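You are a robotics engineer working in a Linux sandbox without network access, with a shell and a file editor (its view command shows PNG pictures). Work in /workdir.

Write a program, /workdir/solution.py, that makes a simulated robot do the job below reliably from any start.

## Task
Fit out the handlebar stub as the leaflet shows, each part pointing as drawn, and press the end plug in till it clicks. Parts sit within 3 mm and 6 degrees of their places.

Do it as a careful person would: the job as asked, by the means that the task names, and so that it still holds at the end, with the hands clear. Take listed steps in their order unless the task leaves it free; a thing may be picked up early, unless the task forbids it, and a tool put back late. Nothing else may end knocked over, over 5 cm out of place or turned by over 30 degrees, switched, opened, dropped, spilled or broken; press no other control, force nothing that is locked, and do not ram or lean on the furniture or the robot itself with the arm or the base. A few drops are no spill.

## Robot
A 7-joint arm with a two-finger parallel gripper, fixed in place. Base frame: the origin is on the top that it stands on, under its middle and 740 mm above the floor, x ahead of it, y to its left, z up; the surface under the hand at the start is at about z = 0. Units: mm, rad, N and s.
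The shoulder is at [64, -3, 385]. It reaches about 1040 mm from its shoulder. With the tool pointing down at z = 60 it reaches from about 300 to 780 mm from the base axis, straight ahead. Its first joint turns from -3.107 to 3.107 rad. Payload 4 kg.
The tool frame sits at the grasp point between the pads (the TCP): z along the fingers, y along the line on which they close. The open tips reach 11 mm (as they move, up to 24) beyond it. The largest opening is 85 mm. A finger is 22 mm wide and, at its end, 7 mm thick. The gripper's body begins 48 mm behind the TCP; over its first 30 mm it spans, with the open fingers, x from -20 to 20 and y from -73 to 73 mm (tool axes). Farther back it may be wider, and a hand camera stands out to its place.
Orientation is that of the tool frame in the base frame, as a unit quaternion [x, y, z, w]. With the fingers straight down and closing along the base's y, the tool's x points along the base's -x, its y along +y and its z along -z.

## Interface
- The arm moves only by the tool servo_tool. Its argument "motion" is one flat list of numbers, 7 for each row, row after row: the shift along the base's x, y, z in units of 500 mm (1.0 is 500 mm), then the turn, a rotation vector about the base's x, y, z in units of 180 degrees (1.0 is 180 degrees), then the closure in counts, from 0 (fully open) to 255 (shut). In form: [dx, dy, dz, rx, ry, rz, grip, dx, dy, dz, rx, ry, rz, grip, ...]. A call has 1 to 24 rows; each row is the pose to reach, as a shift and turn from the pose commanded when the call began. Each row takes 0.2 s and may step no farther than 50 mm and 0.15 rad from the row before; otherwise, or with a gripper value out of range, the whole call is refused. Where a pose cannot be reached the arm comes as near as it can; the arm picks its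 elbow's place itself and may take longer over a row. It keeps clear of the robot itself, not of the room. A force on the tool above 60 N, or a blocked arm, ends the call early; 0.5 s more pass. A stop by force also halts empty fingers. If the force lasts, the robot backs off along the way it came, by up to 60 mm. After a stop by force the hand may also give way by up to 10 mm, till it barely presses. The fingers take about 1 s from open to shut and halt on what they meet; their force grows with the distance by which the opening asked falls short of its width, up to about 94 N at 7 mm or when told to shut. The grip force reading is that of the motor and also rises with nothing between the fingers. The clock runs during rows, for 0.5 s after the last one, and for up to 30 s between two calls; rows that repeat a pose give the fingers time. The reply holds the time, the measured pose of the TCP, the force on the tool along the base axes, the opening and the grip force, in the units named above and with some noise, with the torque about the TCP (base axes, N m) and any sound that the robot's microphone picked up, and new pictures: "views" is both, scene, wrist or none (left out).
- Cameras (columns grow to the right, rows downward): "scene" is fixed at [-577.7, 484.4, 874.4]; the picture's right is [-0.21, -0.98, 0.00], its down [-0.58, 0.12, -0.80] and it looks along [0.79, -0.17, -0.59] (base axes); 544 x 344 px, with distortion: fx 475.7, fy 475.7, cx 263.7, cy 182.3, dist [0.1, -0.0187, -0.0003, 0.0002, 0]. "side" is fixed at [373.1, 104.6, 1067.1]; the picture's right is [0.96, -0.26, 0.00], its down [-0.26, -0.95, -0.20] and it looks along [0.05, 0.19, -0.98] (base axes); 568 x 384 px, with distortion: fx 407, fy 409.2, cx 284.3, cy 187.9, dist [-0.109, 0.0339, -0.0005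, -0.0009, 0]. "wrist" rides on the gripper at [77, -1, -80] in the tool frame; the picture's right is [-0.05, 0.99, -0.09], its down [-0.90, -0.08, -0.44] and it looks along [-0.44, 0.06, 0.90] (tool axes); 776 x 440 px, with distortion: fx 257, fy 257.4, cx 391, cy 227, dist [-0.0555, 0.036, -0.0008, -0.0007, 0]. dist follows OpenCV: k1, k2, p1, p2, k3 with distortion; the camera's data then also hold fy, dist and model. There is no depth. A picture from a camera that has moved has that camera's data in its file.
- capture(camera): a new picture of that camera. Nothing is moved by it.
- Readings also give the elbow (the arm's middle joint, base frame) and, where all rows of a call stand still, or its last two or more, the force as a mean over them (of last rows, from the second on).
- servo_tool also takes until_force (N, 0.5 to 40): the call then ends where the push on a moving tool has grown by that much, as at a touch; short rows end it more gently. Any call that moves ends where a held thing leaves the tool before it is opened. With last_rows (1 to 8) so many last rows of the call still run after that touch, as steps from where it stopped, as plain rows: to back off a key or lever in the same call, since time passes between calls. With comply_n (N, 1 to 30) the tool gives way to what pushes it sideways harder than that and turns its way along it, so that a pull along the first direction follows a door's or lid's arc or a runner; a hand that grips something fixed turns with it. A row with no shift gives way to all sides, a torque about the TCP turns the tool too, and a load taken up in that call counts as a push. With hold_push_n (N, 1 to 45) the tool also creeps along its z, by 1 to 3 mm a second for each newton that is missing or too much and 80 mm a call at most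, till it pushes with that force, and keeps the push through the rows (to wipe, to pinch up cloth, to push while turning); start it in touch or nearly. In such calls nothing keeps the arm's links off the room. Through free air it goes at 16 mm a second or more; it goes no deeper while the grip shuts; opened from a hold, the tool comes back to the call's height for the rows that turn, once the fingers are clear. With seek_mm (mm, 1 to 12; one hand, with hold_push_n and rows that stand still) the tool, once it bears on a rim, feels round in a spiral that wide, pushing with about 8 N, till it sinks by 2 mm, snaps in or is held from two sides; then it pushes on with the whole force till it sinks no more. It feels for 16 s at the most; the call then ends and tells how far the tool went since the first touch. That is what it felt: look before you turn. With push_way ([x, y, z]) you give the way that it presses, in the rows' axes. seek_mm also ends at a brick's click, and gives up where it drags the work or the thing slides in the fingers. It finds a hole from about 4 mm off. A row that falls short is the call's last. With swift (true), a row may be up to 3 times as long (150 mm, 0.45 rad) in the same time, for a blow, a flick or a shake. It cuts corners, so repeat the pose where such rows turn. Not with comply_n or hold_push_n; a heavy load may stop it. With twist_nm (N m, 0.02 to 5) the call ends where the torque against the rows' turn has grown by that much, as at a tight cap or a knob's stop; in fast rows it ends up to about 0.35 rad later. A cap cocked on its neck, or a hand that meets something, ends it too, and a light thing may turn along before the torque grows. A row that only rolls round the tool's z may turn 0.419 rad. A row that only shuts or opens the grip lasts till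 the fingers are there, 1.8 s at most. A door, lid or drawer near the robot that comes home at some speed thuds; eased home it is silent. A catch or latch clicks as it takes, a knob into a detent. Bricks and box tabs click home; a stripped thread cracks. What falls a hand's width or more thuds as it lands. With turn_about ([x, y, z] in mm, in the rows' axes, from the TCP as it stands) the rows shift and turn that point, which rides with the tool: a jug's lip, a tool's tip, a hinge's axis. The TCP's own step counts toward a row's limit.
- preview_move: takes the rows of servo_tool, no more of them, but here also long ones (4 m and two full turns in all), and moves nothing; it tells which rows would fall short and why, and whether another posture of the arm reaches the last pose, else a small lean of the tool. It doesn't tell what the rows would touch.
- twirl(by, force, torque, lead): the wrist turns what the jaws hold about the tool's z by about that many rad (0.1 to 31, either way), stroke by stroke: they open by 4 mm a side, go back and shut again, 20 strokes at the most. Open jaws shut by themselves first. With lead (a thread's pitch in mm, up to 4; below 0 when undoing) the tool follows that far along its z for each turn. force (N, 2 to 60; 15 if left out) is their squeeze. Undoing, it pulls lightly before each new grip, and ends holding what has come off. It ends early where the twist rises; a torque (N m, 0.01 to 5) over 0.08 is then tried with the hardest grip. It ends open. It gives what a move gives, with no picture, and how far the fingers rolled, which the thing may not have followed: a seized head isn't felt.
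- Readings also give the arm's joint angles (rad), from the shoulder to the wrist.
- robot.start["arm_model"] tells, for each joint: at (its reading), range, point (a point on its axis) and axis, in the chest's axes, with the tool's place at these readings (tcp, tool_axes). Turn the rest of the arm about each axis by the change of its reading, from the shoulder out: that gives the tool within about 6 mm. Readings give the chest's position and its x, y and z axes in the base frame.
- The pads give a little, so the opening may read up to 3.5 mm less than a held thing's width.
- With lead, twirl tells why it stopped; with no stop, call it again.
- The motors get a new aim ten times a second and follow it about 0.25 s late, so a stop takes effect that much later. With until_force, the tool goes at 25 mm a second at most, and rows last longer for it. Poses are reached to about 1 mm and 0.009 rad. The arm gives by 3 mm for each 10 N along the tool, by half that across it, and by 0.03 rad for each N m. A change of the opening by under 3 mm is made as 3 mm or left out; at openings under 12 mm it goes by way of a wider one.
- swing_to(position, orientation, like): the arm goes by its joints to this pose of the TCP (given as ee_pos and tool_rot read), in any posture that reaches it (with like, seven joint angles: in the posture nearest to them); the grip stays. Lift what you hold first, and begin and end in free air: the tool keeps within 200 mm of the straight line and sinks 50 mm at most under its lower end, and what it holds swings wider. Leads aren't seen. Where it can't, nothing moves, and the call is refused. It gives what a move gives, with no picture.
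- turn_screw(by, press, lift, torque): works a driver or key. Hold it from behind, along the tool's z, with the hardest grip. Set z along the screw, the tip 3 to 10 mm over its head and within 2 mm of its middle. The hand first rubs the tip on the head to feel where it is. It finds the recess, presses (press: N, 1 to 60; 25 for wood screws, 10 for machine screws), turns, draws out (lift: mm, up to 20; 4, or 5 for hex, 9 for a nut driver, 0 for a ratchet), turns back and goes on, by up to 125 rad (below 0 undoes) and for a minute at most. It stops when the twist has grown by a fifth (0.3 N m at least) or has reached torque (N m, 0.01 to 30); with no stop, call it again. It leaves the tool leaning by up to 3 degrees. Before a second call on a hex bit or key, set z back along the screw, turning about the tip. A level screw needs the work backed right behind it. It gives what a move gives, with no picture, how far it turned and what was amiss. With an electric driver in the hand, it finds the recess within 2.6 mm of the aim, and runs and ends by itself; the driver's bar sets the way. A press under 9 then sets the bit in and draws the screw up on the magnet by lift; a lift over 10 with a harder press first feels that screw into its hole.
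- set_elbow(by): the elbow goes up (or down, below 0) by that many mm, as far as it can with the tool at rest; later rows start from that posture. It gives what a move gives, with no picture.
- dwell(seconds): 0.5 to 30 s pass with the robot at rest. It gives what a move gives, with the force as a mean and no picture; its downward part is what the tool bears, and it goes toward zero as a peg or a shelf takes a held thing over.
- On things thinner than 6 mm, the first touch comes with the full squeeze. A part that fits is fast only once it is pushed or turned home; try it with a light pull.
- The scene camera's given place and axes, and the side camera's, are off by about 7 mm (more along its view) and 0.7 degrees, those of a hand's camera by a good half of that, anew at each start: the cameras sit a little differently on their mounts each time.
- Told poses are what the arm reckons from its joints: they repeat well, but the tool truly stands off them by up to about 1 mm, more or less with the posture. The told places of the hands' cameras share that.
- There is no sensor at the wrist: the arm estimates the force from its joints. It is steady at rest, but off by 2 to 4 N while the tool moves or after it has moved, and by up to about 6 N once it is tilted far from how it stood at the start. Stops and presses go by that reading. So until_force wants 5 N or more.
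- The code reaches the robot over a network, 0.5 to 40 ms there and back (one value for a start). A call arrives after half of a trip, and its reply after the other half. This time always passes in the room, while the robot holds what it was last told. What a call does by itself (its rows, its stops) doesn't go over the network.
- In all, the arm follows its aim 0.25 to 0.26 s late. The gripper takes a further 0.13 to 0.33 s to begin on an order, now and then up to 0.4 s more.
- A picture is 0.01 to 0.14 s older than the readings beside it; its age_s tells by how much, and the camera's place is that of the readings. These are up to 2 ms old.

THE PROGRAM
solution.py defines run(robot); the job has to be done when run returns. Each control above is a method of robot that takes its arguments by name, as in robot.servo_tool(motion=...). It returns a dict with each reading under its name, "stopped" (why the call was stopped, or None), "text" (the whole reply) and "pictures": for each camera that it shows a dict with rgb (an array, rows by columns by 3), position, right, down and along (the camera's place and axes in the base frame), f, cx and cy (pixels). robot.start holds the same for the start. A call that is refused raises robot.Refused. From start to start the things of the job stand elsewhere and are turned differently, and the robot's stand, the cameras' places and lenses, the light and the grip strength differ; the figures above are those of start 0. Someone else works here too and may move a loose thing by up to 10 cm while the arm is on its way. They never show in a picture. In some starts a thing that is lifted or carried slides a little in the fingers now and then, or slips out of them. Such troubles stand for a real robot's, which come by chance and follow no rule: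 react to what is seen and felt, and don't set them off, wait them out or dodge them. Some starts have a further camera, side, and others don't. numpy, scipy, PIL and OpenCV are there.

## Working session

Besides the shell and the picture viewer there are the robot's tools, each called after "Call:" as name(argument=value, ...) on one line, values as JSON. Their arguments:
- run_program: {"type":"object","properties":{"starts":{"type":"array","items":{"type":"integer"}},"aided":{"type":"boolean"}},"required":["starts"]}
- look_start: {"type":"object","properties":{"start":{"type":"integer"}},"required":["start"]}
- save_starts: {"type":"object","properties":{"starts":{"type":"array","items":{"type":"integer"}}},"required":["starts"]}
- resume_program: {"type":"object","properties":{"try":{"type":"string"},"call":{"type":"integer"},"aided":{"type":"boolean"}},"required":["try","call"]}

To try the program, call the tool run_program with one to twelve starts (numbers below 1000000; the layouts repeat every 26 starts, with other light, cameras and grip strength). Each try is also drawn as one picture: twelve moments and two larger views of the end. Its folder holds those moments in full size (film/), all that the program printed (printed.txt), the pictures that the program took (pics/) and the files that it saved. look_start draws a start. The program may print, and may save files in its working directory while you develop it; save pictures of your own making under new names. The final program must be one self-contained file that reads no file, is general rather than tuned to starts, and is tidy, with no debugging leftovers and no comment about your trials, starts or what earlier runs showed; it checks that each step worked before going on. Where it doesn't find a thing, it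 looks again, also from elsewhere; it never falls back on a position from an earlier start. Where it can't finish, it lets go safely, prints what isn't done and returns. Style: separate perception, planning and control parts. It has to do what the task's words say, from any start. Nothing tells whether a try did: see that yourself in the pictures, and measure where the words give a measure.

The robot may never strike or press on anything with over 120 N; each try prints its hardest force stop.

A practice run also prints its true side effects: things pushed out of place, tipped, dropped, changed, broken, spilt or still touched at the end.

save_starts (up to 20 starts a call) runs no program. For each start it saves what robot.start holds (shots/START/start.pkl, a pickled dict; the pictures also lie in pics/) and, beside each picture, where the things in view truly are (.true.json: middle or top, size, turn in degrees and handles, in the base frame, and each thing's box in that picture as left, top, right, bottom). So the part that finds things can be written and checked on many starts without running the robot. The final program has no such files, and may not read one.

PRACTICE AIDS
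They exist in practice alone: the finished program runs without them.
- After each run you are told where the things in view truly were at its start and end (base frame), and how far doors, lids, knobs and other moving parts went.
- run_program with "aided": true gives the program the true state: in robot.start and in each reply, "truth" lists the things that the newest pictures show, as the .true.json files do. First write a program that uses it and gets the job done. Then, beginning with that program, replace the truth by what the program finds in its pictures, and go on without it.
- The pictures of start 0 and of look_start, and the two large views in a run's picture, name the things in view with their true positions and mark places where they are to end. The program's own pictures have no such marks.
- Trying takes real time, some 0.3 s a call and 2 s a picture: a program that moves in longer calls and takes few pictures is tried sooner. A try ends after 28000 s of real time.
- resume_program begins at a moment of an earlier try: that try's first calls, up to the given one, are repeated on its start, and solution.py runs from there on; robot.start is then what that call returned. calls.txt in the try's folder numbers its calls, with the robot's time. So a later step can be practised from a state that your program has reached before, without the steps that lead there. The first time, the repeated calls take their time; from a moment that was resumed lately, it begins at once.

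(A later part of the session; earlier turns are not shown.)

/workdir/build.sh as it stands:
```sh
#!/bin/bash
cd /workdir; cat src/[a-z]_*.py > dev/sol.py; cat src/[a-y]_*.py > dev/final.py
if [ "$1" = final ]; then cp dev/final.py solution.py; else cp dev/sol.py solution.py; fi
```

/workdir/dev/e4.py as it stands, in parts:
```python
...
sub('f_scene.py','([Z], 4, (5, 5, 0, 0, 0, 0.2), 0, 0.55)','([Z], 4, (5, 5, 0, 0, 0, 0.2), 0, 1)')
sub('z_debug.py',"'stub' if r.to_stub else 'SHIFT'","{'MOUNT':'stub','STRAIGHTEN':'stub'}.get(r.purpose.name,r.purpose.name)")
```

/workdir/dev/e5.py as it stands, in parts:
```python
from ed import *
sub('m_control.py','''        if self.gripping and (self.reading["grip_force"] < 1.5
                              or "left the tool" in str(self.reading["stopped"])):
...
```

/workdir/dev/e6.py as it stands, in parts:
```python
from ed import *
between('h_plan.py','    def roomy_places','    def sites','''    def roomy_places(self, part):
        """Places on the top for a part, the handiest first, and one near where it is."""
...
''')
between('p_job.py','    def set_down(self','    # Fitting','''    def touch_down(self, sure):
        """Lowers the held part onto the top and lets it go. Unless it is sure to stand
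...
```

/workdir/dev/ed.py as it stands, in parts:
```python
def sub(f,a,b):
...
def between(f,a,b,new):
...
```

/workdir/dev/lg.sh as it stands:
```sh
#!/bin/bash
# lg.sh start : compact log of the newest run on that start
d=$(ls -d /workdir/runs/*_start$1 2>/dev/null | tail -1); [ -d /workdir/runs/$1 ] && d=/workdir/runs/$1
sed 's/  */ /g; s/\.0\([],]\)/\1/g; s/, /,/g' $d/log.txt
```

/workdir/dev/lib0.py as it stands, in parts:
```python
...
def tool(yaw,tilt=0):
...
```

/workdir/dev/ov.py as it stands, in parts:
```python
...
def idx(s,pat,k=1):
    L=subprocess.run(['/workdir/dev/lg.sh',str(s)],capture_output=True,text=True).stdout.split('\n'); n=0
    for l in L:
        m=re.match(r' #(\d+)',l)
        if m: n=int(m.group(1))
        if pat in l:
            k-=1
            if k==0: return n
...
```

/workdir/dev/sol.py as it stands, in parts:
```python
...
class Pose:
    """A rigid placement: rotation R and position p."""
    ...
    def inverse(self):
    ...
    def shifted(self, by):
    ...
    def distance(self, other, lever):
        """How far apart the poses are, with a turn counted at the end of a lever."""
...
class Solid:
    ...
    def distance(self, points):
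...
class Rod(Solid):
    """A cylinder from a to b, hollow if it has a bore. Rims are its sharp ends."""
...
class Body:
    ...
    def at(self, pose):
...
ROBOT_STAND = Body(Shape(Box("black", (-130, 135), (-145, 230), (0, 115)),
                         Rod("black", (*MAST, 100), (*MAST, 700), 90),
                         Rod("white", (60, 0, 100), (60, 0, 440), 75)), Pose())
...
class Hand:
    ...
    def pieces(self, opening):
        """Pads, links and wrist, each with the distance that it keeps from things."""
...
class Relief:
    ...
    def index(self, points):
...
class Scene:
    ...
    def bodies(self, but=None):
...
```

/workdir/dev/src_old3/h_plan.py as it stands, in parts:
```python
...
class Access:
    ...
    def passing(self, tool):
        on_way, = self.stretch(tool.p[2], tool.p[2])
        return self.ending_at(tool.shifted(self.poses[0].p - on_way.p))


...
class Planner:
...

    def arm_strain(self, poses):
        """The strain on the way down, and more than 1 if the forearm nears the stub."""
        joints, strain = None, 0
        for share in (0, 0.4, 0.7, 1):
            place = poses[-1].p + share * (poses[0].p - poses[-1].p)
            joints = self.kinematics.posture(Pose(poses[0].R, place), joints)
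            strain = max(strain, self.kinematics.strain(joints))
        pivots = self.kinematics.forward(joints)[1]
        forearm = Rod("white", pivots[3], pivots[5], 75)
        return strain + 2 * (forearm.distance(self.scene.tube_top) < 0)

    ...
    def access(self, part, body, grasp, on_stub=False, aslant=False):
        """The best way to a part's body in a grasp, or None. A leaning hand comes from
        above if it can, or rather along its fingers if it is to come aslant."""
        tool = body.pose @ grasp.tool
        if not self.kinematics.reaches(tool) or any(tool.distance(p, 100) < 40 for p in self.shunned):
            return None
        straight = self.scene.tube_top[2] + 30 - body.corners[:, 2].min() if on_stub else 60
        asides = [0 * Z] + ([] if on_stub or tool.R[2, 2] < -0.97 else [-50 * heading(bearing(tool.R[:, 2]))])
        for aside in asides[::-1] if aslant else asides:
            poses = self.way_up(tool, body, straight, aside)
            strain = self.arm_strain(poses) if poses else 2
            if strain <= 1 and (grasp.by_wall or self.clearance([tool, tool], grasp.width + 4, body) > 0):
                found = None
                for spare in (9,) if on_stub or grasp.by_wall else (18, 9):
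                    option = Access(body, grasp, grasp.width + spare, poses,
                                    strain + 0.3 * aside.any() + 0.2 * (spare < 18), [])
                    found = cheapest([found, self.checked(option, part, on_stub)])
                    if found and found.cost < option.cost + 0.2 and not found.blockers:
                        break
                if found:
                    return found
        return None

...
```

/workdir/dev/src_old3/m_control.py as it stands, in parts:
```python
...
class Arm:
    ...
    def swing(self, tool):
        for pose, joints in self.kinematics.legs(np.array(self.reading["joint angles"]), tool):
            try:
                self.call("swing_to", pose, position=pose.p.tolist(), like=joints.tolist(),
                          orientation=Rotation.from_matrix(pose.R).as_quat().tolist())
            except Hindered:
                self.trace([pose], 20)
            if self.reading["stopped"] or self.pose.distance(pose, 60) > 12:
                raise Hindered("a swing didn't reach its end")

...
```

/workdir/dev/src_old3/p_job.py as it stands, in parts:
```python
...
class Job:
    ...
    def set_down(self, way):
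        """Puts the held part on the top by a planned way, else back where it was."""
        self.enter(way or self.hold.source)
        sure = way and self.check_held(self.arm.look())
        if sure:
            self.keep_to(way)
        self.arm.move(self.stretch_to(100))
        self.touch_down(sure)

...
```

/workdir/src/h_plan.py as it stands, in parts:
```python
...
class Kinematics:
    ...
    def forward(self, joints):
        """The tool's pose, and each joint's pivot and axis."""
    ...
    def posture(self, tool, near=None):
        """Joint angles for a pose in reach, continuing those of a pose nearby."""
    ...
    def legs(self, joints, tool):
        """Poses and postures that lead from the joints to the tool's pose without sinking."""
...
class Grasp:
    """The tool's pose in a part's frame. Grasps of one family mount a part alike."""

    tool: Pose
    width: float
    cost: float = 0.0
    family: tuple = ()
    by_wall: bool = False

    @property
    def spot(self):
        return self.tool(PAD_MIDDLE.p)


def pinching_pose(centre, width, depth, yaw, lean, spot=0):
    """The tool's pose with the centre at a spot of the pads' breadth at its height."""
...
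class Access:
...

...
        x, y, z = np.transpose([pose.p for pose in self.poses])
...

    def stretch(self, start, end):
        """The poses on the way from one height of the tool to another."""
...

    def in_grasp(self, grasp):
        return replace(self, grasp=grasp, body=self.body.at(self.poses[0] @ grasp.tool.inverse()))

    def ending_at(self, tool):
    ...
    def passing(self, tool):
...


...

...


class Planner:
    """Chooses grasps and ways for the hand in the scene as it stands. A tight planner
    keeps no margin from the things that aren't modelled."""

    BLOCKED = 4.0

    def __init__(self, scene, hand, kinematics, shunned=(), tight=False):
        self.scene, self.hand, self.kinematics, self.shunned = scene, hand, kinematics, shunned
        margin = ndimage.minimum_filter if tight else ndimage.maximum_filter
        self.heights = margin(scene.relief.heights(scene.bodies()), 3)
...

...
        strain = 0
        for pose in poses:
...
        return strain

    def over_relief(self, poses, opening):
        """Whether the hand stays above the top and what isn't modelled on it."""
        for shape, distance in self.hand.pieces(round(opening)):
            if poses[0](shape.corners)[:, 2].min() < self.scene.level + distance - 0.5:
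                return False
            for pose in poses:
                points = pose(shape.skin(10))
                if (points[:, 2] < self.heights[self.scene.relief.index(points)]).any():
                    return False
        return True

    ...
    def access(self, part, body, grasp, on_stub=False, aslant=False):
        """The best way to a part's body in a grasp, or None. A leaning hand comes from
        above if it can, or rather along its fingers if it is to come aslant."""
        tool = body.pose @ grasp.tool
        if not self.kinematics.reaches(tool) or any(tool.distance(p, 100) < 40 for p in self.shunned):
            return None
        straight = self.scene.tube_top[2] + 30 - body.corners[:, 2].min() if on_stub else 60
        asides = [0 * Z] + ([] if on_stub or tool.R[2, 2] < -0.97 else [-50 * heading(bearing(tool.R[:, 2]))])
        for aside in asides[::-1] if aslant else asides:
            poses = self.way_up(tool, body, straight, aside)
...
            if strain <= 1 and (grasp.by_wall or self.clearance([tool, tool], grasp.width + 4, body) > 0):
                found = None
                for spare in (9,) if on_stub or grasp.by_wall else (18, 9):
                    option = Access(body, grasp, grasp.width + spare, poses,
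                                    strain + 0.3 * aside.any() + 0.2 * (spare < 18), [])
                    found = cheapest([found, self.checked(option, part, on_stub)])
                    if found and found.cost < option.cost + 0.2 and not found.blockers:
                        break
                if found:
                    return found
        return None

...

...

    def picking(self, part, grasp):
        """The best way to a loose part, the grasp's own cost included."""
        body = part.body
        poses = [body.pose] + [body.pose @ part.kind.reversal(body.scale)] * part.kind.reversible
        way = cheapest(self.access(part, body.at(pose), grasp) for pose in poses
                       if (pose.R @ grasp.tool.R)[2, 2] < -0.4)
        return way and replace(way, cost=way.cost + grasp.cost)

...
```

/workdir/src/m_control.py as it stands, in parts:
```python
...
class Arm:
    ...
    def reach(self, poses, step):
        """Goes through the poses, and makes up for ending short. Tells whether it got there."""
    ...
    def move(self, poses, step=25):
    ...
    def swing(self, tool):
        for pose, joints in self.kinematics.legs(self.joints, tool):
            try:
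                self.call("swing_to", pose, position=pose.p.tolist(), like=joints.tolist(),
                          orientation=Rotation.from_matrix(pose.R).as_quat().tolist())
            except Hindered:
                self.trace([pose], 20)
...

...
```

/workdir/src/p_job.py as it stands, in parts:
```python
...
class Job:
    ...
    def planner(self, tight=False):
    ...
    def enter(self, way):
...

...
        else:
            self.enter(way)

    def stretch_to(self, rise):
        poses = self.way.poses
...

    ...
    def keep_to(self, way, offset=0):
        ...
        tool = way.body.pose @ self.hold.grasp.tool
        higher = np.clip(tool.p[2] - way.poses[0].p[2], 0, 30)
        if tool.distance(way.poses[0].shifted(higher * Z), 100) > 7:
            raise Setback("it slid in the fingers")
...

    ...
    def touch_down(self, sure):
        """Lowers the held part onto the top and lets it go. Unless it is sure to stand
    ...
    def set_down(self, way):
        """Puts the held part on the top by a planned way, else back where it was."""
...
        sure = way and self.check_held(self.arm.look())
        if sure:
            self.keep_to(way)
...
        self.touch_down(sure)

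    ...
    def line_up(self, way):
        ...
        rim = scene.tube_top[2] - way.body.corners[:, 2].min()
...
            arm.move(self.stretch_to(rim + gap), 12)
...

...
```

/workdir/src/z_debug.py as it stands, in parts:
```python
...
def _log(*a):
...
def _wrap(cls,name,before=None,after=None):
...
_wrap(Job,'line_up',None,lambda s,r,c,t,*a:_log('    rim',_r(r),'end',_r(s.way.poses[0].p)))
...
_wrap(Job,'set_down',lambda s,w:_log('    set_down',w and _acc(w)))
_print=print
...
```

```bash
cd /workdir; cp -r src dev/src_old3; python - <<'E'
import sys; sys.path.insert(0,'/workdir/dev'); from ed import *
between('h_plan.py','    def arm_strain(self, poses):','    def over_relief(','''    def arm_strain(self, poses, joints=None):
        """The most strain on the way through the poses; over 1 if the forearm nears the stub."""
        strain = 0
        for pose in poses:
            joints = self.kinematics.posture(pose, joints)
            forearm = Rod("white", *self.kinematics.forward(joints)[1][[3, 5]], 75)
            strain = max(strain, self.kinematics.strain(joints),
                         2 * (forearm.distance(self.scene.tube_top) < 0))
        return strain

''')
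sub('h_plan.py','''            strain = self.arm_strain(poses) if poses else 2
''','''            strain = self.arm_strain(Pose(tool.R, p) for p in np.linspace(poses[-1].p, tool.p, 4)) if poses else 2
''')
sub('h_plan.py','''    def picking(self, part, grasp):''','''    def low_route(self, part, grasp, joints, source, goal):
        """Poses that carry a part from one way to another no higher than the things round
        it call for, or None. The hand turns as it would in a swing."""
        kinematics, relief, poses, needs = self.kinematics, self.scene.relief, [], []
        heights = np.maximum(self.heights, self.scene.level)
        for body in self.scene.bodies(part) + [ROBOT_STAND]:
            np.maximum.at(heights, relief.index(body.skin), body.skin[:, 2])
        heights = ndimage.maximum_filter(heights, 5) + HEADROOM
        held = part.body.at(grasp.tool.inverse())
        skin = np.vstack([held.skin] + [shape.skin(10) for shape, _ in self.hand.pieces(round(grasp.width))])
        start, end = (way.at_height(way.poses[0].p[2] + 50) for way in (source, goal))
        first, last = kinematics.posture(start, joints), kinematics.posture(end, kinematics.posture(goal.poses[-1]))
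        for share in np.linspace(0, 1, 2 + int(start.distance(end, 0) / 15 + np.abs(last - first).max() * 10)):
            rotation = kinematics.forward(first + share * (last - first))[0].R
            middle = (1 - share) * start(held.middle) + share * end(held.middle)
            poses.append(Pose(rotation, middle * (1, 1, 0)) @ Pose(p=-held.middle))
            points = poses[-1](skin)
            needs.append((*middle[:2], max(middle[2], (heights[relief.index(points)] - points[:, 2]).max())))
        needs = np.array(needs)
        levels = [needs[np.hypot(*(needs - need).T[:2]) < 70, 2].max() for need in needs]
        poses = [pose.shifted(min(max(levels[:i + 1]), max(levels[i:])) * Z) for i, pose in enumerate(poses)]
        joined = all(way.at_height(pose.p[2]).distance(pose, 0) < 8
                     for way, pose in ((source, poses[0]), (goal, poses[-1])))
        return poses if joined and all(map(kinematics.reaches, poses)) and self.arm_strain(poses, first) <= 1 else None

    def picking(self, part, grasp):''')
between('h_plan.py','    def stretch(self, start, end):','    def in_grasp(','''    def at_height(self, height):
        x, y, z = np.transpose([pose.p for pose in self.poses])
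        return Pose(self.poses[0].R, (np.interp(height, z, x), np.interp(height, z, y), height))

    def stretch(self, start, end):
        """The poses on the way from one height of the tool to another."""
        passed = [pose for pose in self.poses if (pose.p[2] - start) * (pose.p[2] - end) < 0]
        return passed[::-1 if end < start else 1] + [self.at_height(end)]

''')
sub('h_plan.py','''        on_way, = self.stretch(tool.p[2], tool.p[2])
        return self.ending_at(tool.shifted(self.poses[0].p - on_way.p))''','''        return self.ending_at(tool.shifted(self.poses[0].p - self.at_height(tool.p[2]).p))''')
sub('h_plan.py','''class Planner:
''','''HEADROOM = 22


class Planner:
''')
sub('m_control.py','''    @property
    def height(self):''','''    @property
    def joints(self):
        return np.array(self.reading["joint angles"])

    @property
    def height(self):''')
sub('m_control.py','self.kinematics.legs(np.array(self.reading["joint angles"]), tool)','self.kinematics.legs(self.joints, tool)')
sub('p_job.py','''    def stretch_to(self, rise):''','''    def carry_to(self, way):
        """Enters a way with the held part, by a low route if there is one: it can't fall far from there."""
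        arm, hold, source = self.arm, self.hold, self.way
        route = source and self.planner().low_route(hold.part, hold.grasp, arm.joints, source, way)
        if route and arm.reach(source.stretch(arm.height, route[0].p[2]) + route, 15):
            self.target, self.way = way.poses[0], way
        else:
            self.enter(way)

    def stretch_to(self, rise):''')
sub('p_job.py','''        self.enter(way or self.hold.source)
''','''        self.carry_to(way or self.hold.source)
''')
sub('p_job.py','''        self.arm.move(self.stretch_to(100))
        self.touch_down(sure)''','''        self.arm.move(self.stretch_to(50))
        self.touch_down(sure)''')
sub('p_job.py','''        self.enter(way)
        for gap in (35, 5):''','''        self.carry_to(way)
        for gap in (HEADROOM, 5):''')
sub('z_debug.py',"_wrap(Job,'set_down'","_wrap(Planner,'low_route',None,lambda s,r,c,t,*a:_log('    route',r and (len(r),[round(p.p[2]) for p in r[::max(1,len(r)//8)]+r[-1:]]),f'{t:.1f}s'))\n_wrap(Job,'set_down'")
E
grep -n "def arm_strain" -B3 -A14 src/h_plan.py; grep -n "def at_height" -A14 src/h_plan.py; cat dev/ed.py; ./build.sh; python -c "import solution"
```

```text
308-        poses.append(self.kinematics.drawn_in(high))
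309-        return poses if all(map(self.kinematics.reaches, poses)) else None
310-
311:    def arm_strain(self, poses, joints=None):
312-        """The most strain on the way through the poses; over 1 if the forearm nears the stub."""
313-        strain = 0
314-        for pose in poses:
315-            joints = self.kinematics.posture(pose, joints)
316-            forearm = Rod("white", *self.kinematics.forward(joints)[1][[3, 5]], 75)
317-            strain = max(strain, self.kinematics.strain(joints),
318-                         2 * (forearm.distance(self.scene.tube_top) < 0))
319-        return strain
320-
321-    def over_relief(self, poses, opening):
322-        """Whether the hand stays above the top and what isn't modelled on it."""
323-        for shape, distance in self.hand.pieces(round(opening)):
324-            if poses[0](shape.corners)[:, 2].min() < self.scene.level + distance - 0.5:
325-                return False
245:    def at_height(self, height):
246-        x, y, z = np.transpose([pose.p for pose in self.poses])
247-        return Pose(self.poses[0].R, (np.interp(height, z, x), np.interp(height, z, y), height))
248-
249-    def stretch(self, start, end):
250-        """The poses on the way from one height of the tool to another."""
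251-        passed = [pose for pose in self.poses if (pose.p[2] - start) * (pose.p[2] - end) < 0]
252-        return passed[::-1 if end < start else 1] + [self.at_height(end)]
253-
254-    def in_grasp(self, grasp):
255-        return replace(self, grasp=grasp, body=self.body.at(self.poses[0] @ grasp.tool.inverse()))
256-
257-    def ending_at(self, tool):
258-        return replace(self, poses=[tool.shifted(pose.p - self.poses[0].p) for pose in self.poses])
259-
def sub(f,a,b):
    f='/workdir/src/'+f.removesuffix('.py')+'.py'; s=open(f).read(); assert s.count(a)==1,(f,a,s.count(a)); open(f,'w').write(s.replace(a,b))
def between(f,a,b,new):
    f='/workdir/src/'+f.removesuffix('.py')+'.py'; s=open(f).read(); assert s.count(a)==1,(f,a,s.count(a)); i=s.index(a); j=s.index(b,i+1) if b else len(s); open(f,'w').write(s[:i]+new+s[j:])
```

```bash
cd /workdir; for s in 18 19 24; do dev/lg.sh $s | grep 'follow hand rubber' | cut -c1-150; done; python - <<'E'
import sys; sys.path.insert(0,'/workdir/dev'); from ed import *
sub('p_job.py','''        if tool.distance(way.poses[0].shifted(higher * Z), 100) > 7:''','''        if tool.distance(way.poses[0].shifted(higher * Z), 100) > (13 if way.grasp.by_wall else 7):''')
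E
./build.sh
```

```text
 follow hand rubber grip d [-0.2,-2.7,-0.6] rot [0.9,0.8,-0.9] sup 0.18>0.76 | err [0.3,-0.7,0] yaw 0.0 tilt 1/1
 follow hand rubber grip d [-0.9,0.1,0.5] rot [-0.1,0.6,0.1] sup 0.58>0.73 | err [-0.2,-1.8,0.2] yaw 0.0 tilt 2/1
 follow hand rubber grip d [0.3,-0,-0.2] rot [0,0.4,-0] sup 0.73>0.74 | err [0.6,-1.6,0.1] yaw 0.0 tilt 0/1
 follow hand rubber grip d [2.3,1.3,1.2] rot [-0.8,-0.3,0.8] sup 0.40>0.76 | err [1.9,-0.2,-0.4] yaw 0.0 tilt 1/2
 follow hand rubber grip d [-0.1,0.3,-0.2] rot [-0.1,0.1,0.1] sup 0.73>0.76 | err [1.2,0.2,0] yaw 0.0 tilt 0/1
 follow hand rubber grip d [-1.2,0.2,1.1] rot [-0.1,-0.9,0.1] sup 0.63>0.77 | err [1.5,-0.7,-0.3] yaw 0.0 tilt 1/2
 follow hand rubber grip d [-0.2,-2.8,-0.3] rot [0.7,0.1,-0.7] sup 0.20>0.73 | err [0.2,0.5,-0.6] yaw 0.0 tilt 1/1
 follow hand rubber grip d [-2.1,5.9,2.9] rot [-2.4,-0.7,2.4] sup 0.13>0.61 | err [-0.6,0.2,3.5] yaw 0.0 tilt 2/4
 follow hand rubber grip d [-0.2,0.3,0.6] rot [-0.1,-0.4,0.2] sup 0.62>0.64 | err [-0.6,-0.2,3] yaw 0.0 tilt 0/3
 follow hand rubber grip d [0.5,0.8,4.3] rot [-0.2,-1.5,0.3] sup 0.52>0.77 | err [0.4,0.8,0.7] yaw 0.0 tilt 2/2
 follow hand rubber grip d [0.4,0.3,0.2] rot [0,-0.2,-0] sup 0.72>0.78 | err [1.1,1.2,-0.5] yaw 0.0 tilt 0/1
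 follow hand rubber grip d [-1,-0.6,0.5] rot [0.1,-0.7,-0.1] sup 0.66>0.78 | err [0.8,0.7,0.3] yaw 0.0 tilt 1/1
 follow hand rubber grip d [-0.4,-2.9,-0.4] rot [0.7,0.8,-0.7] sup 0.12>0.71 | err [-0.5,2.3,1.1] yaw 0.0 tilt 1/1
 follow hand rubber grip d [1.2,-4,-1.2] rot [1.5,2.2,-1.5] sup 0.20>0.65 | err [-0.2,-1.7,0.2] yaw 0.0 tilt 4/3
 follow hand rubber grip d [-0.1,0.1,-0.3] rot [-0.1,-0.3,0] sup 0.81>0.81 | err [1.3,-0.6,0.6] yaw 0.0 tilt 0/2
 follow hand rubber grip d [-0.5,0,-0.3] rot [-0,-0.1,0] sup 0.74>0.81 | err [1.4,-0.6,0.6] yaw 0.0 tilt 0/2
 follow hand rubber grip d [0.5,-0.3,0.3] rot [0.2,0,-0.2] sup 0.72>0.80 | err [1.4,-0.2,0.8] yaw 0.0 tilt 0/2
```

Call:
run_program(starts=[23,26,27,28], aided=true)

```text
start 23: the program ran to its end; ended at 2024 s after 758 calls; force stops 0; side effects: none; picture: runs/051_start23/film.png
truly, at the start (base frame, mm): gear shifter middle [636.0, 398.0, 5.0], turned -4.0 degrees; brake lever middle [514.0, 174.0, 51.0], turned -85.0 degrees; brass bell middle [463.0, 462.0, 18.0], turned -55.0 degrees; lock ring middle [382.0, 396.0, 3.0], turned -177.0 degrees; rubber grip middle [298.0, 393.0, 46.0], turned 113.0 degrees; lock ring middle [313.0, 188.0, 3.0], turned 150.0 degrees; blue bar end middle [599.0, 248.0, 10.0], turned -102.0 degrees; end plug middle [488.0, 294.0, 10.0], turned 139.0 degrees; brass thumb nut middle [141.0, 263.0, 103.0], turned 2.0 degrees; clamping flange middle [141.0, 263.0, 90.0], turned 2.0 degrees; felt wheel middle [141.0, 263.0, 78.0], turned 2.0 degrees; worn wheel middle [141.0, 263.0, 61.0], turned 2.0 degrees; arbor shaft middle [141.0, 263.0, 58.0], turned 2.0 degrees
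truly, at the end (base frame, mm): gear shifter middle [401.0, 282.0, 28.0], turned 3.0 degrees; brake lever middle [451.0, 284.0, 88.0], turned 1.0 degrees; brass bell middle [431.0, 271.0, 71.0], turned 2.0 degrees; lock ring middle [430.0, 284.0, 175.0], turned -174.0 degrees; rubber grip middle [430.0, 283.0, 122.0], turned 11.0 degrees; lock ring middle [430.0, 284.0, 68.0], turned -58.0 degrees; blue bar end middle [476.0, 284.0, 192.0], turned 1.0 degrees; end plug middle [488.0, 294.0, 10.0], turned 139.0 degrees

start 26: the program ran to its end; ended at 1359 s after 592 calls; force stops 0; side effects: none; picture: runs/051_start26/film.png
truly, at the start (base frame, mm): gear shifter middle [436.0, 219.0, 7.0], turned 64.0 degrees; brake lever middle [479.0, 441.0, 50.0], turned -68.0 degrees; brass bell middle [288.0, 412.0, 19.0], turned -139.0 degrees; lock ring middle [657.0, 321.0, 5.0], turned -64.0 degrees; rubber grip middle [143.0, 333.0, 45.0], turned 31.0 degrees; lock ring middle [538.0, 163.0, 5.0], turned 38.0 degrees; blue bar end middle [617.0, 238.0, 11.0], turned 12.0 degrees; end plug middle [382.0, 394.0, 11.0], turned -112.0 degrees; brass thumb nut middle [83.0, 282.0, 110.0], turned 6.0 degrees
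truly, at the end (base frame, mm): gear shifter middle [344.0, 318.0, 28.0], turned 6.0 degrees; brake lever middle [391.0, 322.0, 84.0], turned 5.0 degrees; brass bell middle [371.0, 308.0, 68.0], turned 2.0 degrees; lock ring middle [371.0, 321.0, 166.0], turned 62.0 degrees; rubber grip middle [371.0, 320.0, 116.0], turned -161.0 degrees; lock ring middle [371.0, 320.0, 66.0], turned -46.0 degrees; blue bar end middle [414.0, 324.0, 182.0], turned 5.0 degrees; end plug middle [371.0, 320.0, 193.0], turned 118.0 degrees; brass thumb nut middle [83.0, 282.0, 110.0], turned 6.0 degrees; clamping flange middle [83.0, 282.0, 97.0], turned 6.0 degrees; felt wheel middle [83.0, 282.0, 83.0], turned 6.0 degrees; worn wheel middle [83.0, 282.0, 65.0], turned 6.0 degrees; handlebar leaflet middle [461.0, 635.0, 136.0], turned 5.0 degrees; arbor shaft middle [83.0, 282.0, 62.0], turned 6.0 degrees

start 27: the program ran to its end; ended at 1270 s after 499 calls; force stops 0; side effects: none; picture: runs/051_start27/film.png
truly, at the start (base frame, mm): gear shifter middle [663.0, 272.0, 1.0], turned -134.0 degrees; brake lever middle [784.0, 69.0, 48.0], turned 149.0 degrees; brass bell middle [806.0, 301.0, 14.0], turned -118.0 degrees; lock ring middle [891.0, 297.0, -1.0], turned 90.0 degrees; rubber grip middle [366.0, 122.0, 43.0], turned -175.0 degrees; lock ring middle [453.0, 122.0, -1.0], turned 29.0 degrees; blue bar end middle [636.0, 105.0, 6.0], turned 135.0 degrees; end plug middle [591.0, 349.0, 5.0], turned -20.0 degrees; brass thumb nut middle [256.0, 223.0, 107.0], turned 1.0 degrees; clamping flange middle [256.0, 223.0, 93.0], turned 1.0 degrees; felt wheel middle [256.0, 223.0, 80.0], turned 1.0 degrees; arbor leaflet middle [128.0, 539.0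, 118.0], turned 1.0 degrees; worn wheel middle [256.0, 223.0, 61.0], turned 1.0 degrees; arbor shaft middle [256.0, 223.0, 58.0], turned 1.0 degrees
truly, at the end (base frame, mm): gear shifter middle [517.0, 240.0, 24.0], turned 1.0 degrees; brake lever middle [567.0, 241.0, 85.0], turned 1.0 degrees; brass bell middle [546.0, 228.0, 68.0], turned 1.0 degrees; lock ring middle [546.0, 241.0, 174.0], turned -179.0 degrees; rubber grip middle [546.0, 241.0, 119.0], turned 7.0 degrees; lock ring middle [546.0, 241.0, 65.0], turned -150.0 degrees; blue bar end middle [593.0, 241.0, 191.0], turned 1.0 degrees; end plug middle [546.0, 241.0, 203.0], turned 12.0 degrees; brass thumb nut middle [256.0, 223.0, 107.0], turned 1.0 degrees; clamping flange middle [256.0, 223.0, 93.0], turned 1.0 degrees; felt wheel middle [256.0, 223.0, 80.0], turned 1.0 degrees; worn wheel middle [256.0, 223.0, 61.0], turned 1.0 degrees; arbor shaft middle [256.0, 223.0, 58.0], turned 1.0 degrees; handlebar leaflet middle [655.0, 546.0, 118.0], turned 1.0 degrees

start 28: the program ran to its end; ended at 1313 s after 550 calls; force stops 0; side effects: none; picture: runs/051_start28/film.png
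truly, at the start (base frame, mm): gear shifter middle [580.0, 274.0, -2.0], turned -47.0 degrees; brake lever middle [352.0, 162.0, 46.0], turned 43.0 degrees; brass bell middle [717.0, 334.0, 12.0], turned -171.0 degrees; lock ring middle [670.0, 104.0, -4.0], turned 131.0 degrees; rubber grip middle [336.0, 372.0, 41.0], turned -132.0 degrees; lock ring middle [496.0, 321.0, -4.0], turned -14.0 degrees; blue bar end middle [525.0, 144.0, 3.0], turned 110.0 degrees; end plug middle [246.0, 208.0, 3.0], turned -142.0 degrees; brass thumb nut middle [111.0, 275.0, 107.0], turned 4.0 degrees; handlebar leaflet middle [583.0, 604.0, 134.0], turned -2.0 degrees; clamping flange middle [111.0, 275.0, 93.0], turned 4.0 degrees; felt wheel middle [111.0, 275.0, 79.0], turned 4.0 degrees; worn wheel middle [111.0, 275.0, 60.0], turned 4.0 degrees
truly, at the end (base frame, mm): gear shifter middle [370.0, 302.0, 21.0], turned 4.0 degrees; brake lever middle [422.0, 305.0, 84.0], turned 4.0 degrees; brass bell middle [401.0, 290.0, 66.0], turned 4.0 degrees; lock ring middle [400.0, 304.0, 63.0], turned 32.0 degrees; rubber grip middle [400.0, 304.0, 119.0], turned 170.0 degrees; lock ring middle [400.0, 303.0, 174.0], turned -164.0 degrees; blue bar end middle [448.0, 304.0, 191.0], turned 0.0 degrees; end plug middle [400.0, 304.0, 204.0], turned -122.0 degrees; brass thumb nut middle [111.0, 275.0, 107.0], turned 4.0 degrees; clamping flange middle [111.0, 275.0, 93.0], turned 4.0 degrees; felt wheel middle [111.0, 275.0, 79.0], turned 4.0 degrees; worn wheel middle [111.0, 275.0, 60.0], turned 4.0 degrees; handlebar leaflet middle [583.0, 604.0, 134.0], turned -2.0 degrees
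```

```bash
cd /workdir; python dev/sm.py 051_; for s in 23 26 27 28; do dev/lg.sh $s | grep route | cut -c1-70 | sed 's/ route //; s/ [0-9.]*s$//' | tr '\n' ' '; echo; done; dev/lg.sh 23 | grep 'plug' | cut -c1-200 | tail -20
```

```text
051_start23 shifter:25, !things aren't where, shifter:25, lever:-10, bell DRAG tip, bell DRAG 0, bell:45, REF, !a swing didn't, REF, !a swing didn't, REF, !a swing didn't, bell:45, !slipped out, bell>5, bell:45, !slid in, seek, STRAIGHTEN, NOPLAN, STRAIGHTEN, bell:45, ring:45, grip:tip, ring:0, end:0, thud, !slipped out, end:0, NOPLAN, NOPLAN, !the hand has, none, none, none, none, none, none, none, none, !wasn't found., none, none, none, none, none, none, none, !wasn't found., !too many tries, !the end plug, MB 710 cpu 399 | shifter -0.0/0.6(-0.2)/0.62 lever 0.1/-0.8(0.4)/0.61 bell 0.1/-0.4(-0.2)/0.54 ring 0.3/0.0/0.67 grip 0.0/0.0/0.75 end 0.4/-1.0(0.2)/0.69
051_start26 shifter:25, !things aren't where, shifter:25, lever:-10, bell DRAG -5, bell:45, ring:45, grip:tip, !doesn't stay, grip:0, !stuck on, grip:0, !stuck on, grip:0, !didn't go, grip:tip, !doesn't stay, grip:0, ring:0, end:0, plug:5, snap, !All parts are, MB 513 cpu 135 | shifter 0.1/0.3/0.41 lever 0.1/-0.6(0.1)/0.53 bell 0.1/-2.4(1.3)/0.48 ring 0.1/-0.0/0.47 grip 0.0/-0.0/0.66 end 0.5/-0.3(0.4)/0.65 plug 1.1/0.0/0.75
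051_start27 shifter DRAG 0, shifter:25, thud, !slipped out, shifter DRAG -5, shifter:25, seek, lever:-10, bell>-35, bell:45, !slid in, seek, ring:45, grip:tip, ring>35, ring:0, end:0, plug:0, snap, !All parts are, MB 496 cpu 140 | shifter 0.1/-0.3(0.2)/0.54 lever 0.0/-1.5(-1.0)/0.50 bell 0.1/-0.8(-0.3)/0.55 ring 0.1/0.0/0.58 grip 0.0/0.0/0.65 end 0.9/-0.7(-0.2)/0.63 plug 1.2/-0.0/0.79
051_start28 shifter:45, lever:-10, !slipped out, lever:-10, bell:45, ring:45, grip:tip, ring:-15, end:0, STRAIGHTEN, end:0, STRAIGHTEN, end:0, STRAIGHTEN, end:0, STRAIGHTEN, end:0, STRAIGHTEN, end:0, plug:0, snap, !the bar end, MB 498 cpu 140 | shifter -0.1/0.1(0.4)/0.60 lever 0.2/-0.7(-0.5)/0.53 bell 0.2/-0.7(-0.4)/0.42 ring 0.5/0.0/0.34 grip 0.0/-0.0/0.74 end 1.2/-4.1(0.1)/0.61 plug 0.4/0.0/0.79
(46,[81,189,195,197,250,255,255,255,255,255,255]) (22,[328,330,330,331,331,331,331,331,331,330,330,330]) None None (52,[74,74,92,164,172,171,172,141,141,141]) (41,[215,263,262,263,265,255,257,257,254,254]) (27,[202,213,253,254,254,255,255,255,255,255]) None (19,[246,251,251,251,251,251,251,251,251,251,251]) (35,[208,250,253,253,255,255,255,255,255,255]) (50,[162,185,246,252,252,255,255,255,255,255]) 
None (21,[165,169,173,316,316,316,316,316,316,316,316,316]) (19,[94,101,231,244,245,245,245,244,243,242,242]) None (23,[167,167,170,176,182,189,305,305,305,305,305,305,305]) (32,[165,174,196,305,305,305,305,305,305]) (28,[153,161,169,176,184,196,304,304,304,304,304]) (29,[153,160,168,175,183,190,240,305,305,305,305]) (42,[113,133,152,172,191,241,241,241,241,241]) (25,[125,146,167,188,236,242,245,245,245,245]) (34,[260,272,272,272,272,272,272,272,272,272]) 
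(42,[112,127,219,257,262,261,260,259,259,260]) (34,[197,198,198,251,253,253,253,253,254,254]) (52,[158,164,169,174,179,338,337,336,335,334]) (72,[71,67,71,72,97,99,104,67,70]) None (28,[204,209,218,252,254,254,254,254,254,253,253]) (33,[393,391,390,338,339,340,342,343,342,342]) (51,[71,71,71,71,71,100,100,70,70,70]) (52,[116,136,156,177,208,251,251,251,251,251]) (56,[184,217,251,251,253,253,253,253,253]) (24,[250,263,263,272,281,281,281,281,281]) 
(20,[74,77,252,254,254,254,254,254,254,253,253]) (68,[202,347,349,350,351,351,349,348,347,347]) (67,[210,346,347,349,350,349,348,346,345,345]) None None (19,[492,492,492,492,492,492,492,492,492,492,492]) (50,[257,258,257,257,257,257,257,257,258,257]) (61,[139,161,188,251,253,253,254,254,254,254]) (30,[155,176,198,243,265,265,282,282,282,282,282]) 
 forget end plug
!! Step 8,end plug: the hand has no way to it.
 locate end plug None None 1.5s 
 locate end plug None None 1.1s 
 locate end plug None None 1.1s 
 locate end plug None None 1.4s 
 locate end plug None None 1.2s 
 locate end plug None None 1.0s 
 locate end plug None None 1.1s 
 locate end plug None None 0.4s 
!! Step 8,end plug: it wasn't found.
 locate end plug None None 1.8s 
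 locate end plug None None 0.4s 
 locate end plug None None 0.3s 
 locate end plug None None 0.9s 
 locate end plug None None 1.9s 
 locate end plug None None 0.5s 
 locate end plug None None 1.4s 
!! Step 8,end plug: it wasn't found.
!! Not done: the end plug isn't fitted.
```

```bash
cd /workdir; dev/lg.sh 23 | awk '/PLAN bell stub/{n++} n==1' | grep -v 'follow top' | sed -n '1p;14,50p' | cut -c1-260
```

```text
PLAN bell stub [((0,0,6),45,105,0) open 48 n2 c1.06 at [573,377,-2] tilt 0] [((0,0,6),45,105,0) open 39 n2 c0.20 at [429,283,50] tilt 0] 2.7s
 #182 470s servo 20r [-0,-0.2,277.2] -> [579.4,370.3,300.9] F [-3,-0,0] w 29.2 32.6 
 REFUSED swing_to it found no way there; nothing moved
 #183 474s servo 23r [-125.4,-28.5,25.2] -> [509.7,353.3,317] F [-1,0,-0] w 29.2 32.4 SHORT 
!! Step 3,bell: a swing didn't reach its end.
 set_down [((0,0,6),45,105,0) open 48 n2 c0.00 at [547,61,-2] tilt 0]
 REFUSED swing_to it found no way there; nothing moved
 #184 493s servo 24r [96.3,-180.9,37.6] -> [512.9,345.8,318.1] F [-2,2,-1] w 29.2 32.4 SHORT 
!! Step 3,bell: a swing didn't reach its end.
 set_down [((0,0,6),45,105,0) open 48 n2 c0.40 at [703,391,-2] tilt 0]
 REFUSED swing_to it found no way there; nothing moved
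 #185 513s servo 15r [54.2,-5.2,28.8] -> [515.2,344.6,319.5] F [-3,1,-1] w 29.2 32.4 SHORT 
!! Step 3,bell: a swing didn't reach its end.
 set_down [((0,0,6),45,105,0) open 48 n2 c0.68 at [712,359,-2] tilt 0]
 #186 535s swing -> [573.2,406.7,320.7] F [-2,1,-1] w 29.2 32.9 
 #187 538s swing -> [709.1,350.7,300.6] F [-1,-0,-0] w 29.2 32.1 
 #188 539s servo 1r [0,0,0] -> [709.2,350.6,300.5] F [-1,-1,0] w 29.2 32.5 PIC 
 follow hand bell d [-0,-0.1,-0] rot [0,-0,0] sup 0.63>0.64 | err [1,0.7,-0.3] yaw 0.2 tilt 0/0
 #189 542s servo 11r [-0,0,-227.2] -> [710,350.4,72.9] F [-2,-1,0] w 29.2 32.6 
 #190 545s servo 12r [0,0,-47] 10 -> [708.9,350.7,26.4] F [-2,1,0] w 29.2 31.8 
 #191 547s servo 10r [0,0,-4] 6 -> [709.4,350.5,24] F [-2,-1,5] w 29.2 32.4 
 #192 549s servo 3r [0,0,0] -> [709.4,350.5,24] F [-1,0,0] w 48.0 0.1 
 #193 554s servo 19r [0.1,-0,278.2] -> [709.2,350.7,299.9] F [-4,-1,1] w 47.6 0.0 
```

```bash
cd /workdir; dev/lg.sh 28 | awk '/PLAN bar end stub/{n++} n==1||n==2' | grep -v 'follow top\|swing\|stub gear\|stub brake\|stub bell' | sed -n '1p;12,70p' | cut -c1-200
```

```text
PLAN bar end stub [((0,0,12),0,160,0) open 52 n2 c0.00 at [542,101,-9] tilt 0] [((0,0,12),0,160,0) open 43 n2 c0.20 at [401,304,178] tilt 0] 0.6s
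 route (61,[139,161,188,251,253,253,254,254,254,254]) 0.0s
 #329 822s servo 24r [12.6,30.9,142.5] -> [554.2,130.8,158.9] F [-0,-1,-2] w 34.0 53.0 
 #330 827s servo 24r [0,68,55] -> [554.6,200.3,213.4] F [-1,-1,-3] w 34.0 52.6 
 #331 832s servo 24r [-34.3,68,38.7] -> [519.7,267.6,252.2] F [-1,1,-1] w 34.0 52.9 
 #332 838s servo 24r [-57.9,40.7,1.4] -> [461.5,308.3,254.1] F [-1,0,-0] w 34.0 52.7 
 #333 843s servo 24r [-48.7,3.8,0] -> [413.6,311.9,253.6] F [1,0,-0] w 34.0 52.3 
 #334 846s servo 14r [-13.2,-7.4,0] -> [400.4,304,254.1] F [-0,0,-0] w 34.0 52.4 
 #335 847s servo 1r [-0,-0,-0.9] -> [400.3,304.2,253] F [-0,-0,0] w 34.0 52.8 
 #336 848s servo 1r [0,0,0] -> [400.4,304.2,253] F [-0,0,0] w 34.0 53.1 PIC 
 follow hand bar end d [0.1,0.2,0] rot [0,-0,-0] sup 0.44>0.48 | err [0.9,-0.9,0] yaw 0.4 tilt 0/1
 tube [-0.36,-0.09,-0.02]
 #337 849s servo 2r [-0.4,-0.2,-17.5] -> [399.7,304.3,235.1] F [1,1,0] w 34.0 52.6 
 #338 850s servo 1r [0,0,0] -> [399.7,304.4,235.5] F [1,1,0] w 34.0 52.1 PIC 
 follow hand bar end d [0,0,-0] rot [-0,-0,0] sup 0.49>0.49 | err [0.2,-1.7,-0.5] yaw 0.4 tilt 0/1
 tube [0,0,0]
 #339 851s servo 1r [0.4,0.1,-1] -> [400.8,304.8,234.4] F [0,0,-0] w 34.0 53.2 
 rim 230.8 end [400.5,304.2,203.7]
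 #340 855s servo 16r [0,0,-12] 9 -> [400.9,303.6,223] F [2,-2,1] w 34.0 52.6 
 #341 856s servo 1r [0,0,0] -> [400.9,303.6,222.9] F [2,-2,1] w 34.0 53.1 PIC 
 follow hand bar end d [-0,0.1,-0.1] rot [-0,-0,0.1] sup 0.45>0.47 | err [0.5,-1.6,-0] yaw 0.3 tilt 0/1
 #342 858s servo 5r [0,0,-16.2] 12 -> [400.9,303.6,206.2] F [-1,-3,1] w 34.0 53.1 
 #343 859s servo 3r [0,0,0] -> [400.3,304.5,206.1] F [-3,-0,-0] w 42.8 0.0 
 #344 861s servo 7r [-0.2,0.3,94.2] -> [400.7,304.6,300.9] F [-1,-0,-1] w 42.8 0.1 
 #345 863s servo 3r [0,0,0] -> [400.7,304.7,300.5] F [-1,-0,-1] w 85.2 0.1 
 #348 868s servo 1r [0,0,0] -> [322.1,288.3,307.9] F [0,-1,-1] w 85.2 0.1 PIC 
 #352 877s servo 1r [0,0,0] -> [425.9,380.6,307.9] F [-2,-1,-0] w 85.2 0.1 PIC 
 #355 885s servo 1r [0,0,0] -> [454,244.4,307.9] F [-2,0,-2] w 85.2 0.0 PIC 
 follow stub bar end d [0,0,1] rot [0.1,0.2,-4.7] sup 0.22>0.67 off 1.0 -4.7 merit 0.58 | err [0,1.3,-0.3] yaw 0.5 tilt 0/1
STRAIGHTEN bar end
PLAN bar end stub [((0,0,12),0,160,0) open 43 n2 c0.20 at [401,304,179] tilt 0] [((0,0,12),0,160,0) open 43 n2 c0.20 at [401,304,178] tilt 0] 0.0s
 #360 903s servo 3r [0,0,0] -> [400.4,304.4,301.6] F [-2,-1,0] w 43.6 0.1 
 #361 904s servo 1r [0,0,0] 10 -> [400.4,304.4,301.6] F [-2,-1,0] w 43.6 0.2 
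 #362 904s servo 1r [0,0,0] -> [400.4,304.4,301.6] F [-2,-1,0] w 43.6 0.0 PIC 
 follow stub bar end d [0.1,-0.1,0] rot [0.1,0.2,0.1] sup 0.61>0.63 off 1.0 -4.6 merit 0.63 | err [0.2,1.2,-0.3] yaw 0.6 tilt 0/1
 #363 906s servo 1r [0.2,-0.1,0] 10 -> [400.4,304.4,301.6] F [-2,-1,0] w 43.6 0.0 
 #364 906s servo 1r [0,0,0] -> [400.4,304.4,301.6] F [-2,-1,0] w 43.6 0.0 PIC 
 follow stub bar end d [0,-0,0] rot [0.1,0.1,0] sup 0.63>0.63 off 1.0 -4.6 merit 0.63 | err [0.2,1.2,-0.4] yaw 0.6 tilt 1/1
 #365 910s servo 16r [0.1,-0,-56.2] 10 -> [400.7,304.3,244.5] F [-2,1,-1] w 43.6 0.1 
 #366 911s servo 1r [0,0,0] -> [400.8,304.4,245] F [-2,1,-1] w 43.6 0.0 PIC 
 follow stub bar end d [0.1,-0.1,0.2] rot [0.1,0.1,-0] sup 0.51>0.57 off 1.2 -4.6 merit 0.66 | err [0.3,1.1,-0.3] yaw 0.6 tilt 1/1
 #367 914s servo 11r [0.1,-0.2,-39.8] 10 -> [400.8,304.3,205.4] F [0,1,-0] w 43.6 0.0 
 #368 915s servo 1r [0,0,0] -> [400.9,304.4,205.8] F [0,1,-0] w 43.6 0.0 PIC 
 follow stub bar end d [-0,-0,0.4] rot [0,0,0.1] sup 0.44>0.51 off 1.6 -4.6 merit 0.63 | err [0.3,1,0.1] yaw 0.7 tilt 1/1
 #369 917s servo 3r [0,0,0] -> [400.4,303.7,205.4] F [-2,-1,-0] w 33.6 52.4 
 #370 920s servo 10r [-0.9,0.5,1] 12 -> [400.1,304.1,206.2] F [-0,-3,-1] w 33.6 53.1 
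 #371 921s servo 3r [0,0,0] -> [400,304.6,206.3] F [-2,-0,-1] w 43.6 0.0 
 #372 923s servo 7r [-0.1,0.1,95] -> [399.7,304.3,301.7] F [-3,0,-1] w 43.6 0.3 
 #373 925s servo 3r [0,0,0] -> [399.7,304.3,301.5] F [-3,0,-1] w 85.2 0.1 
 #375 928s servo 1r [0,0,0] -> [322.3,287.8,307.4] F [2,-0,-2] w 85.2 0.1 PIC 
 #379 937s servo 1r [0,0,0] -> [425.7,380.8,307.7] F [-3,-2,-2] w 85.2 0.0 PIC 
 #382 944s servo 1r [0,0,0] -> [453.8,244.5,307.8] F [-1,1,-0] w 85.2 0.1 PIC 
 follow stub bar end d [0.1,0,0.9] rot [0.1,0.3,-4.5] sup 0.24>0.69 off 0.9 -4.5 merit 0.60 | err [0.1,1.4,-0.5] yaw -0.3 tilt 0/1
STRAIGHTEN bar end
```

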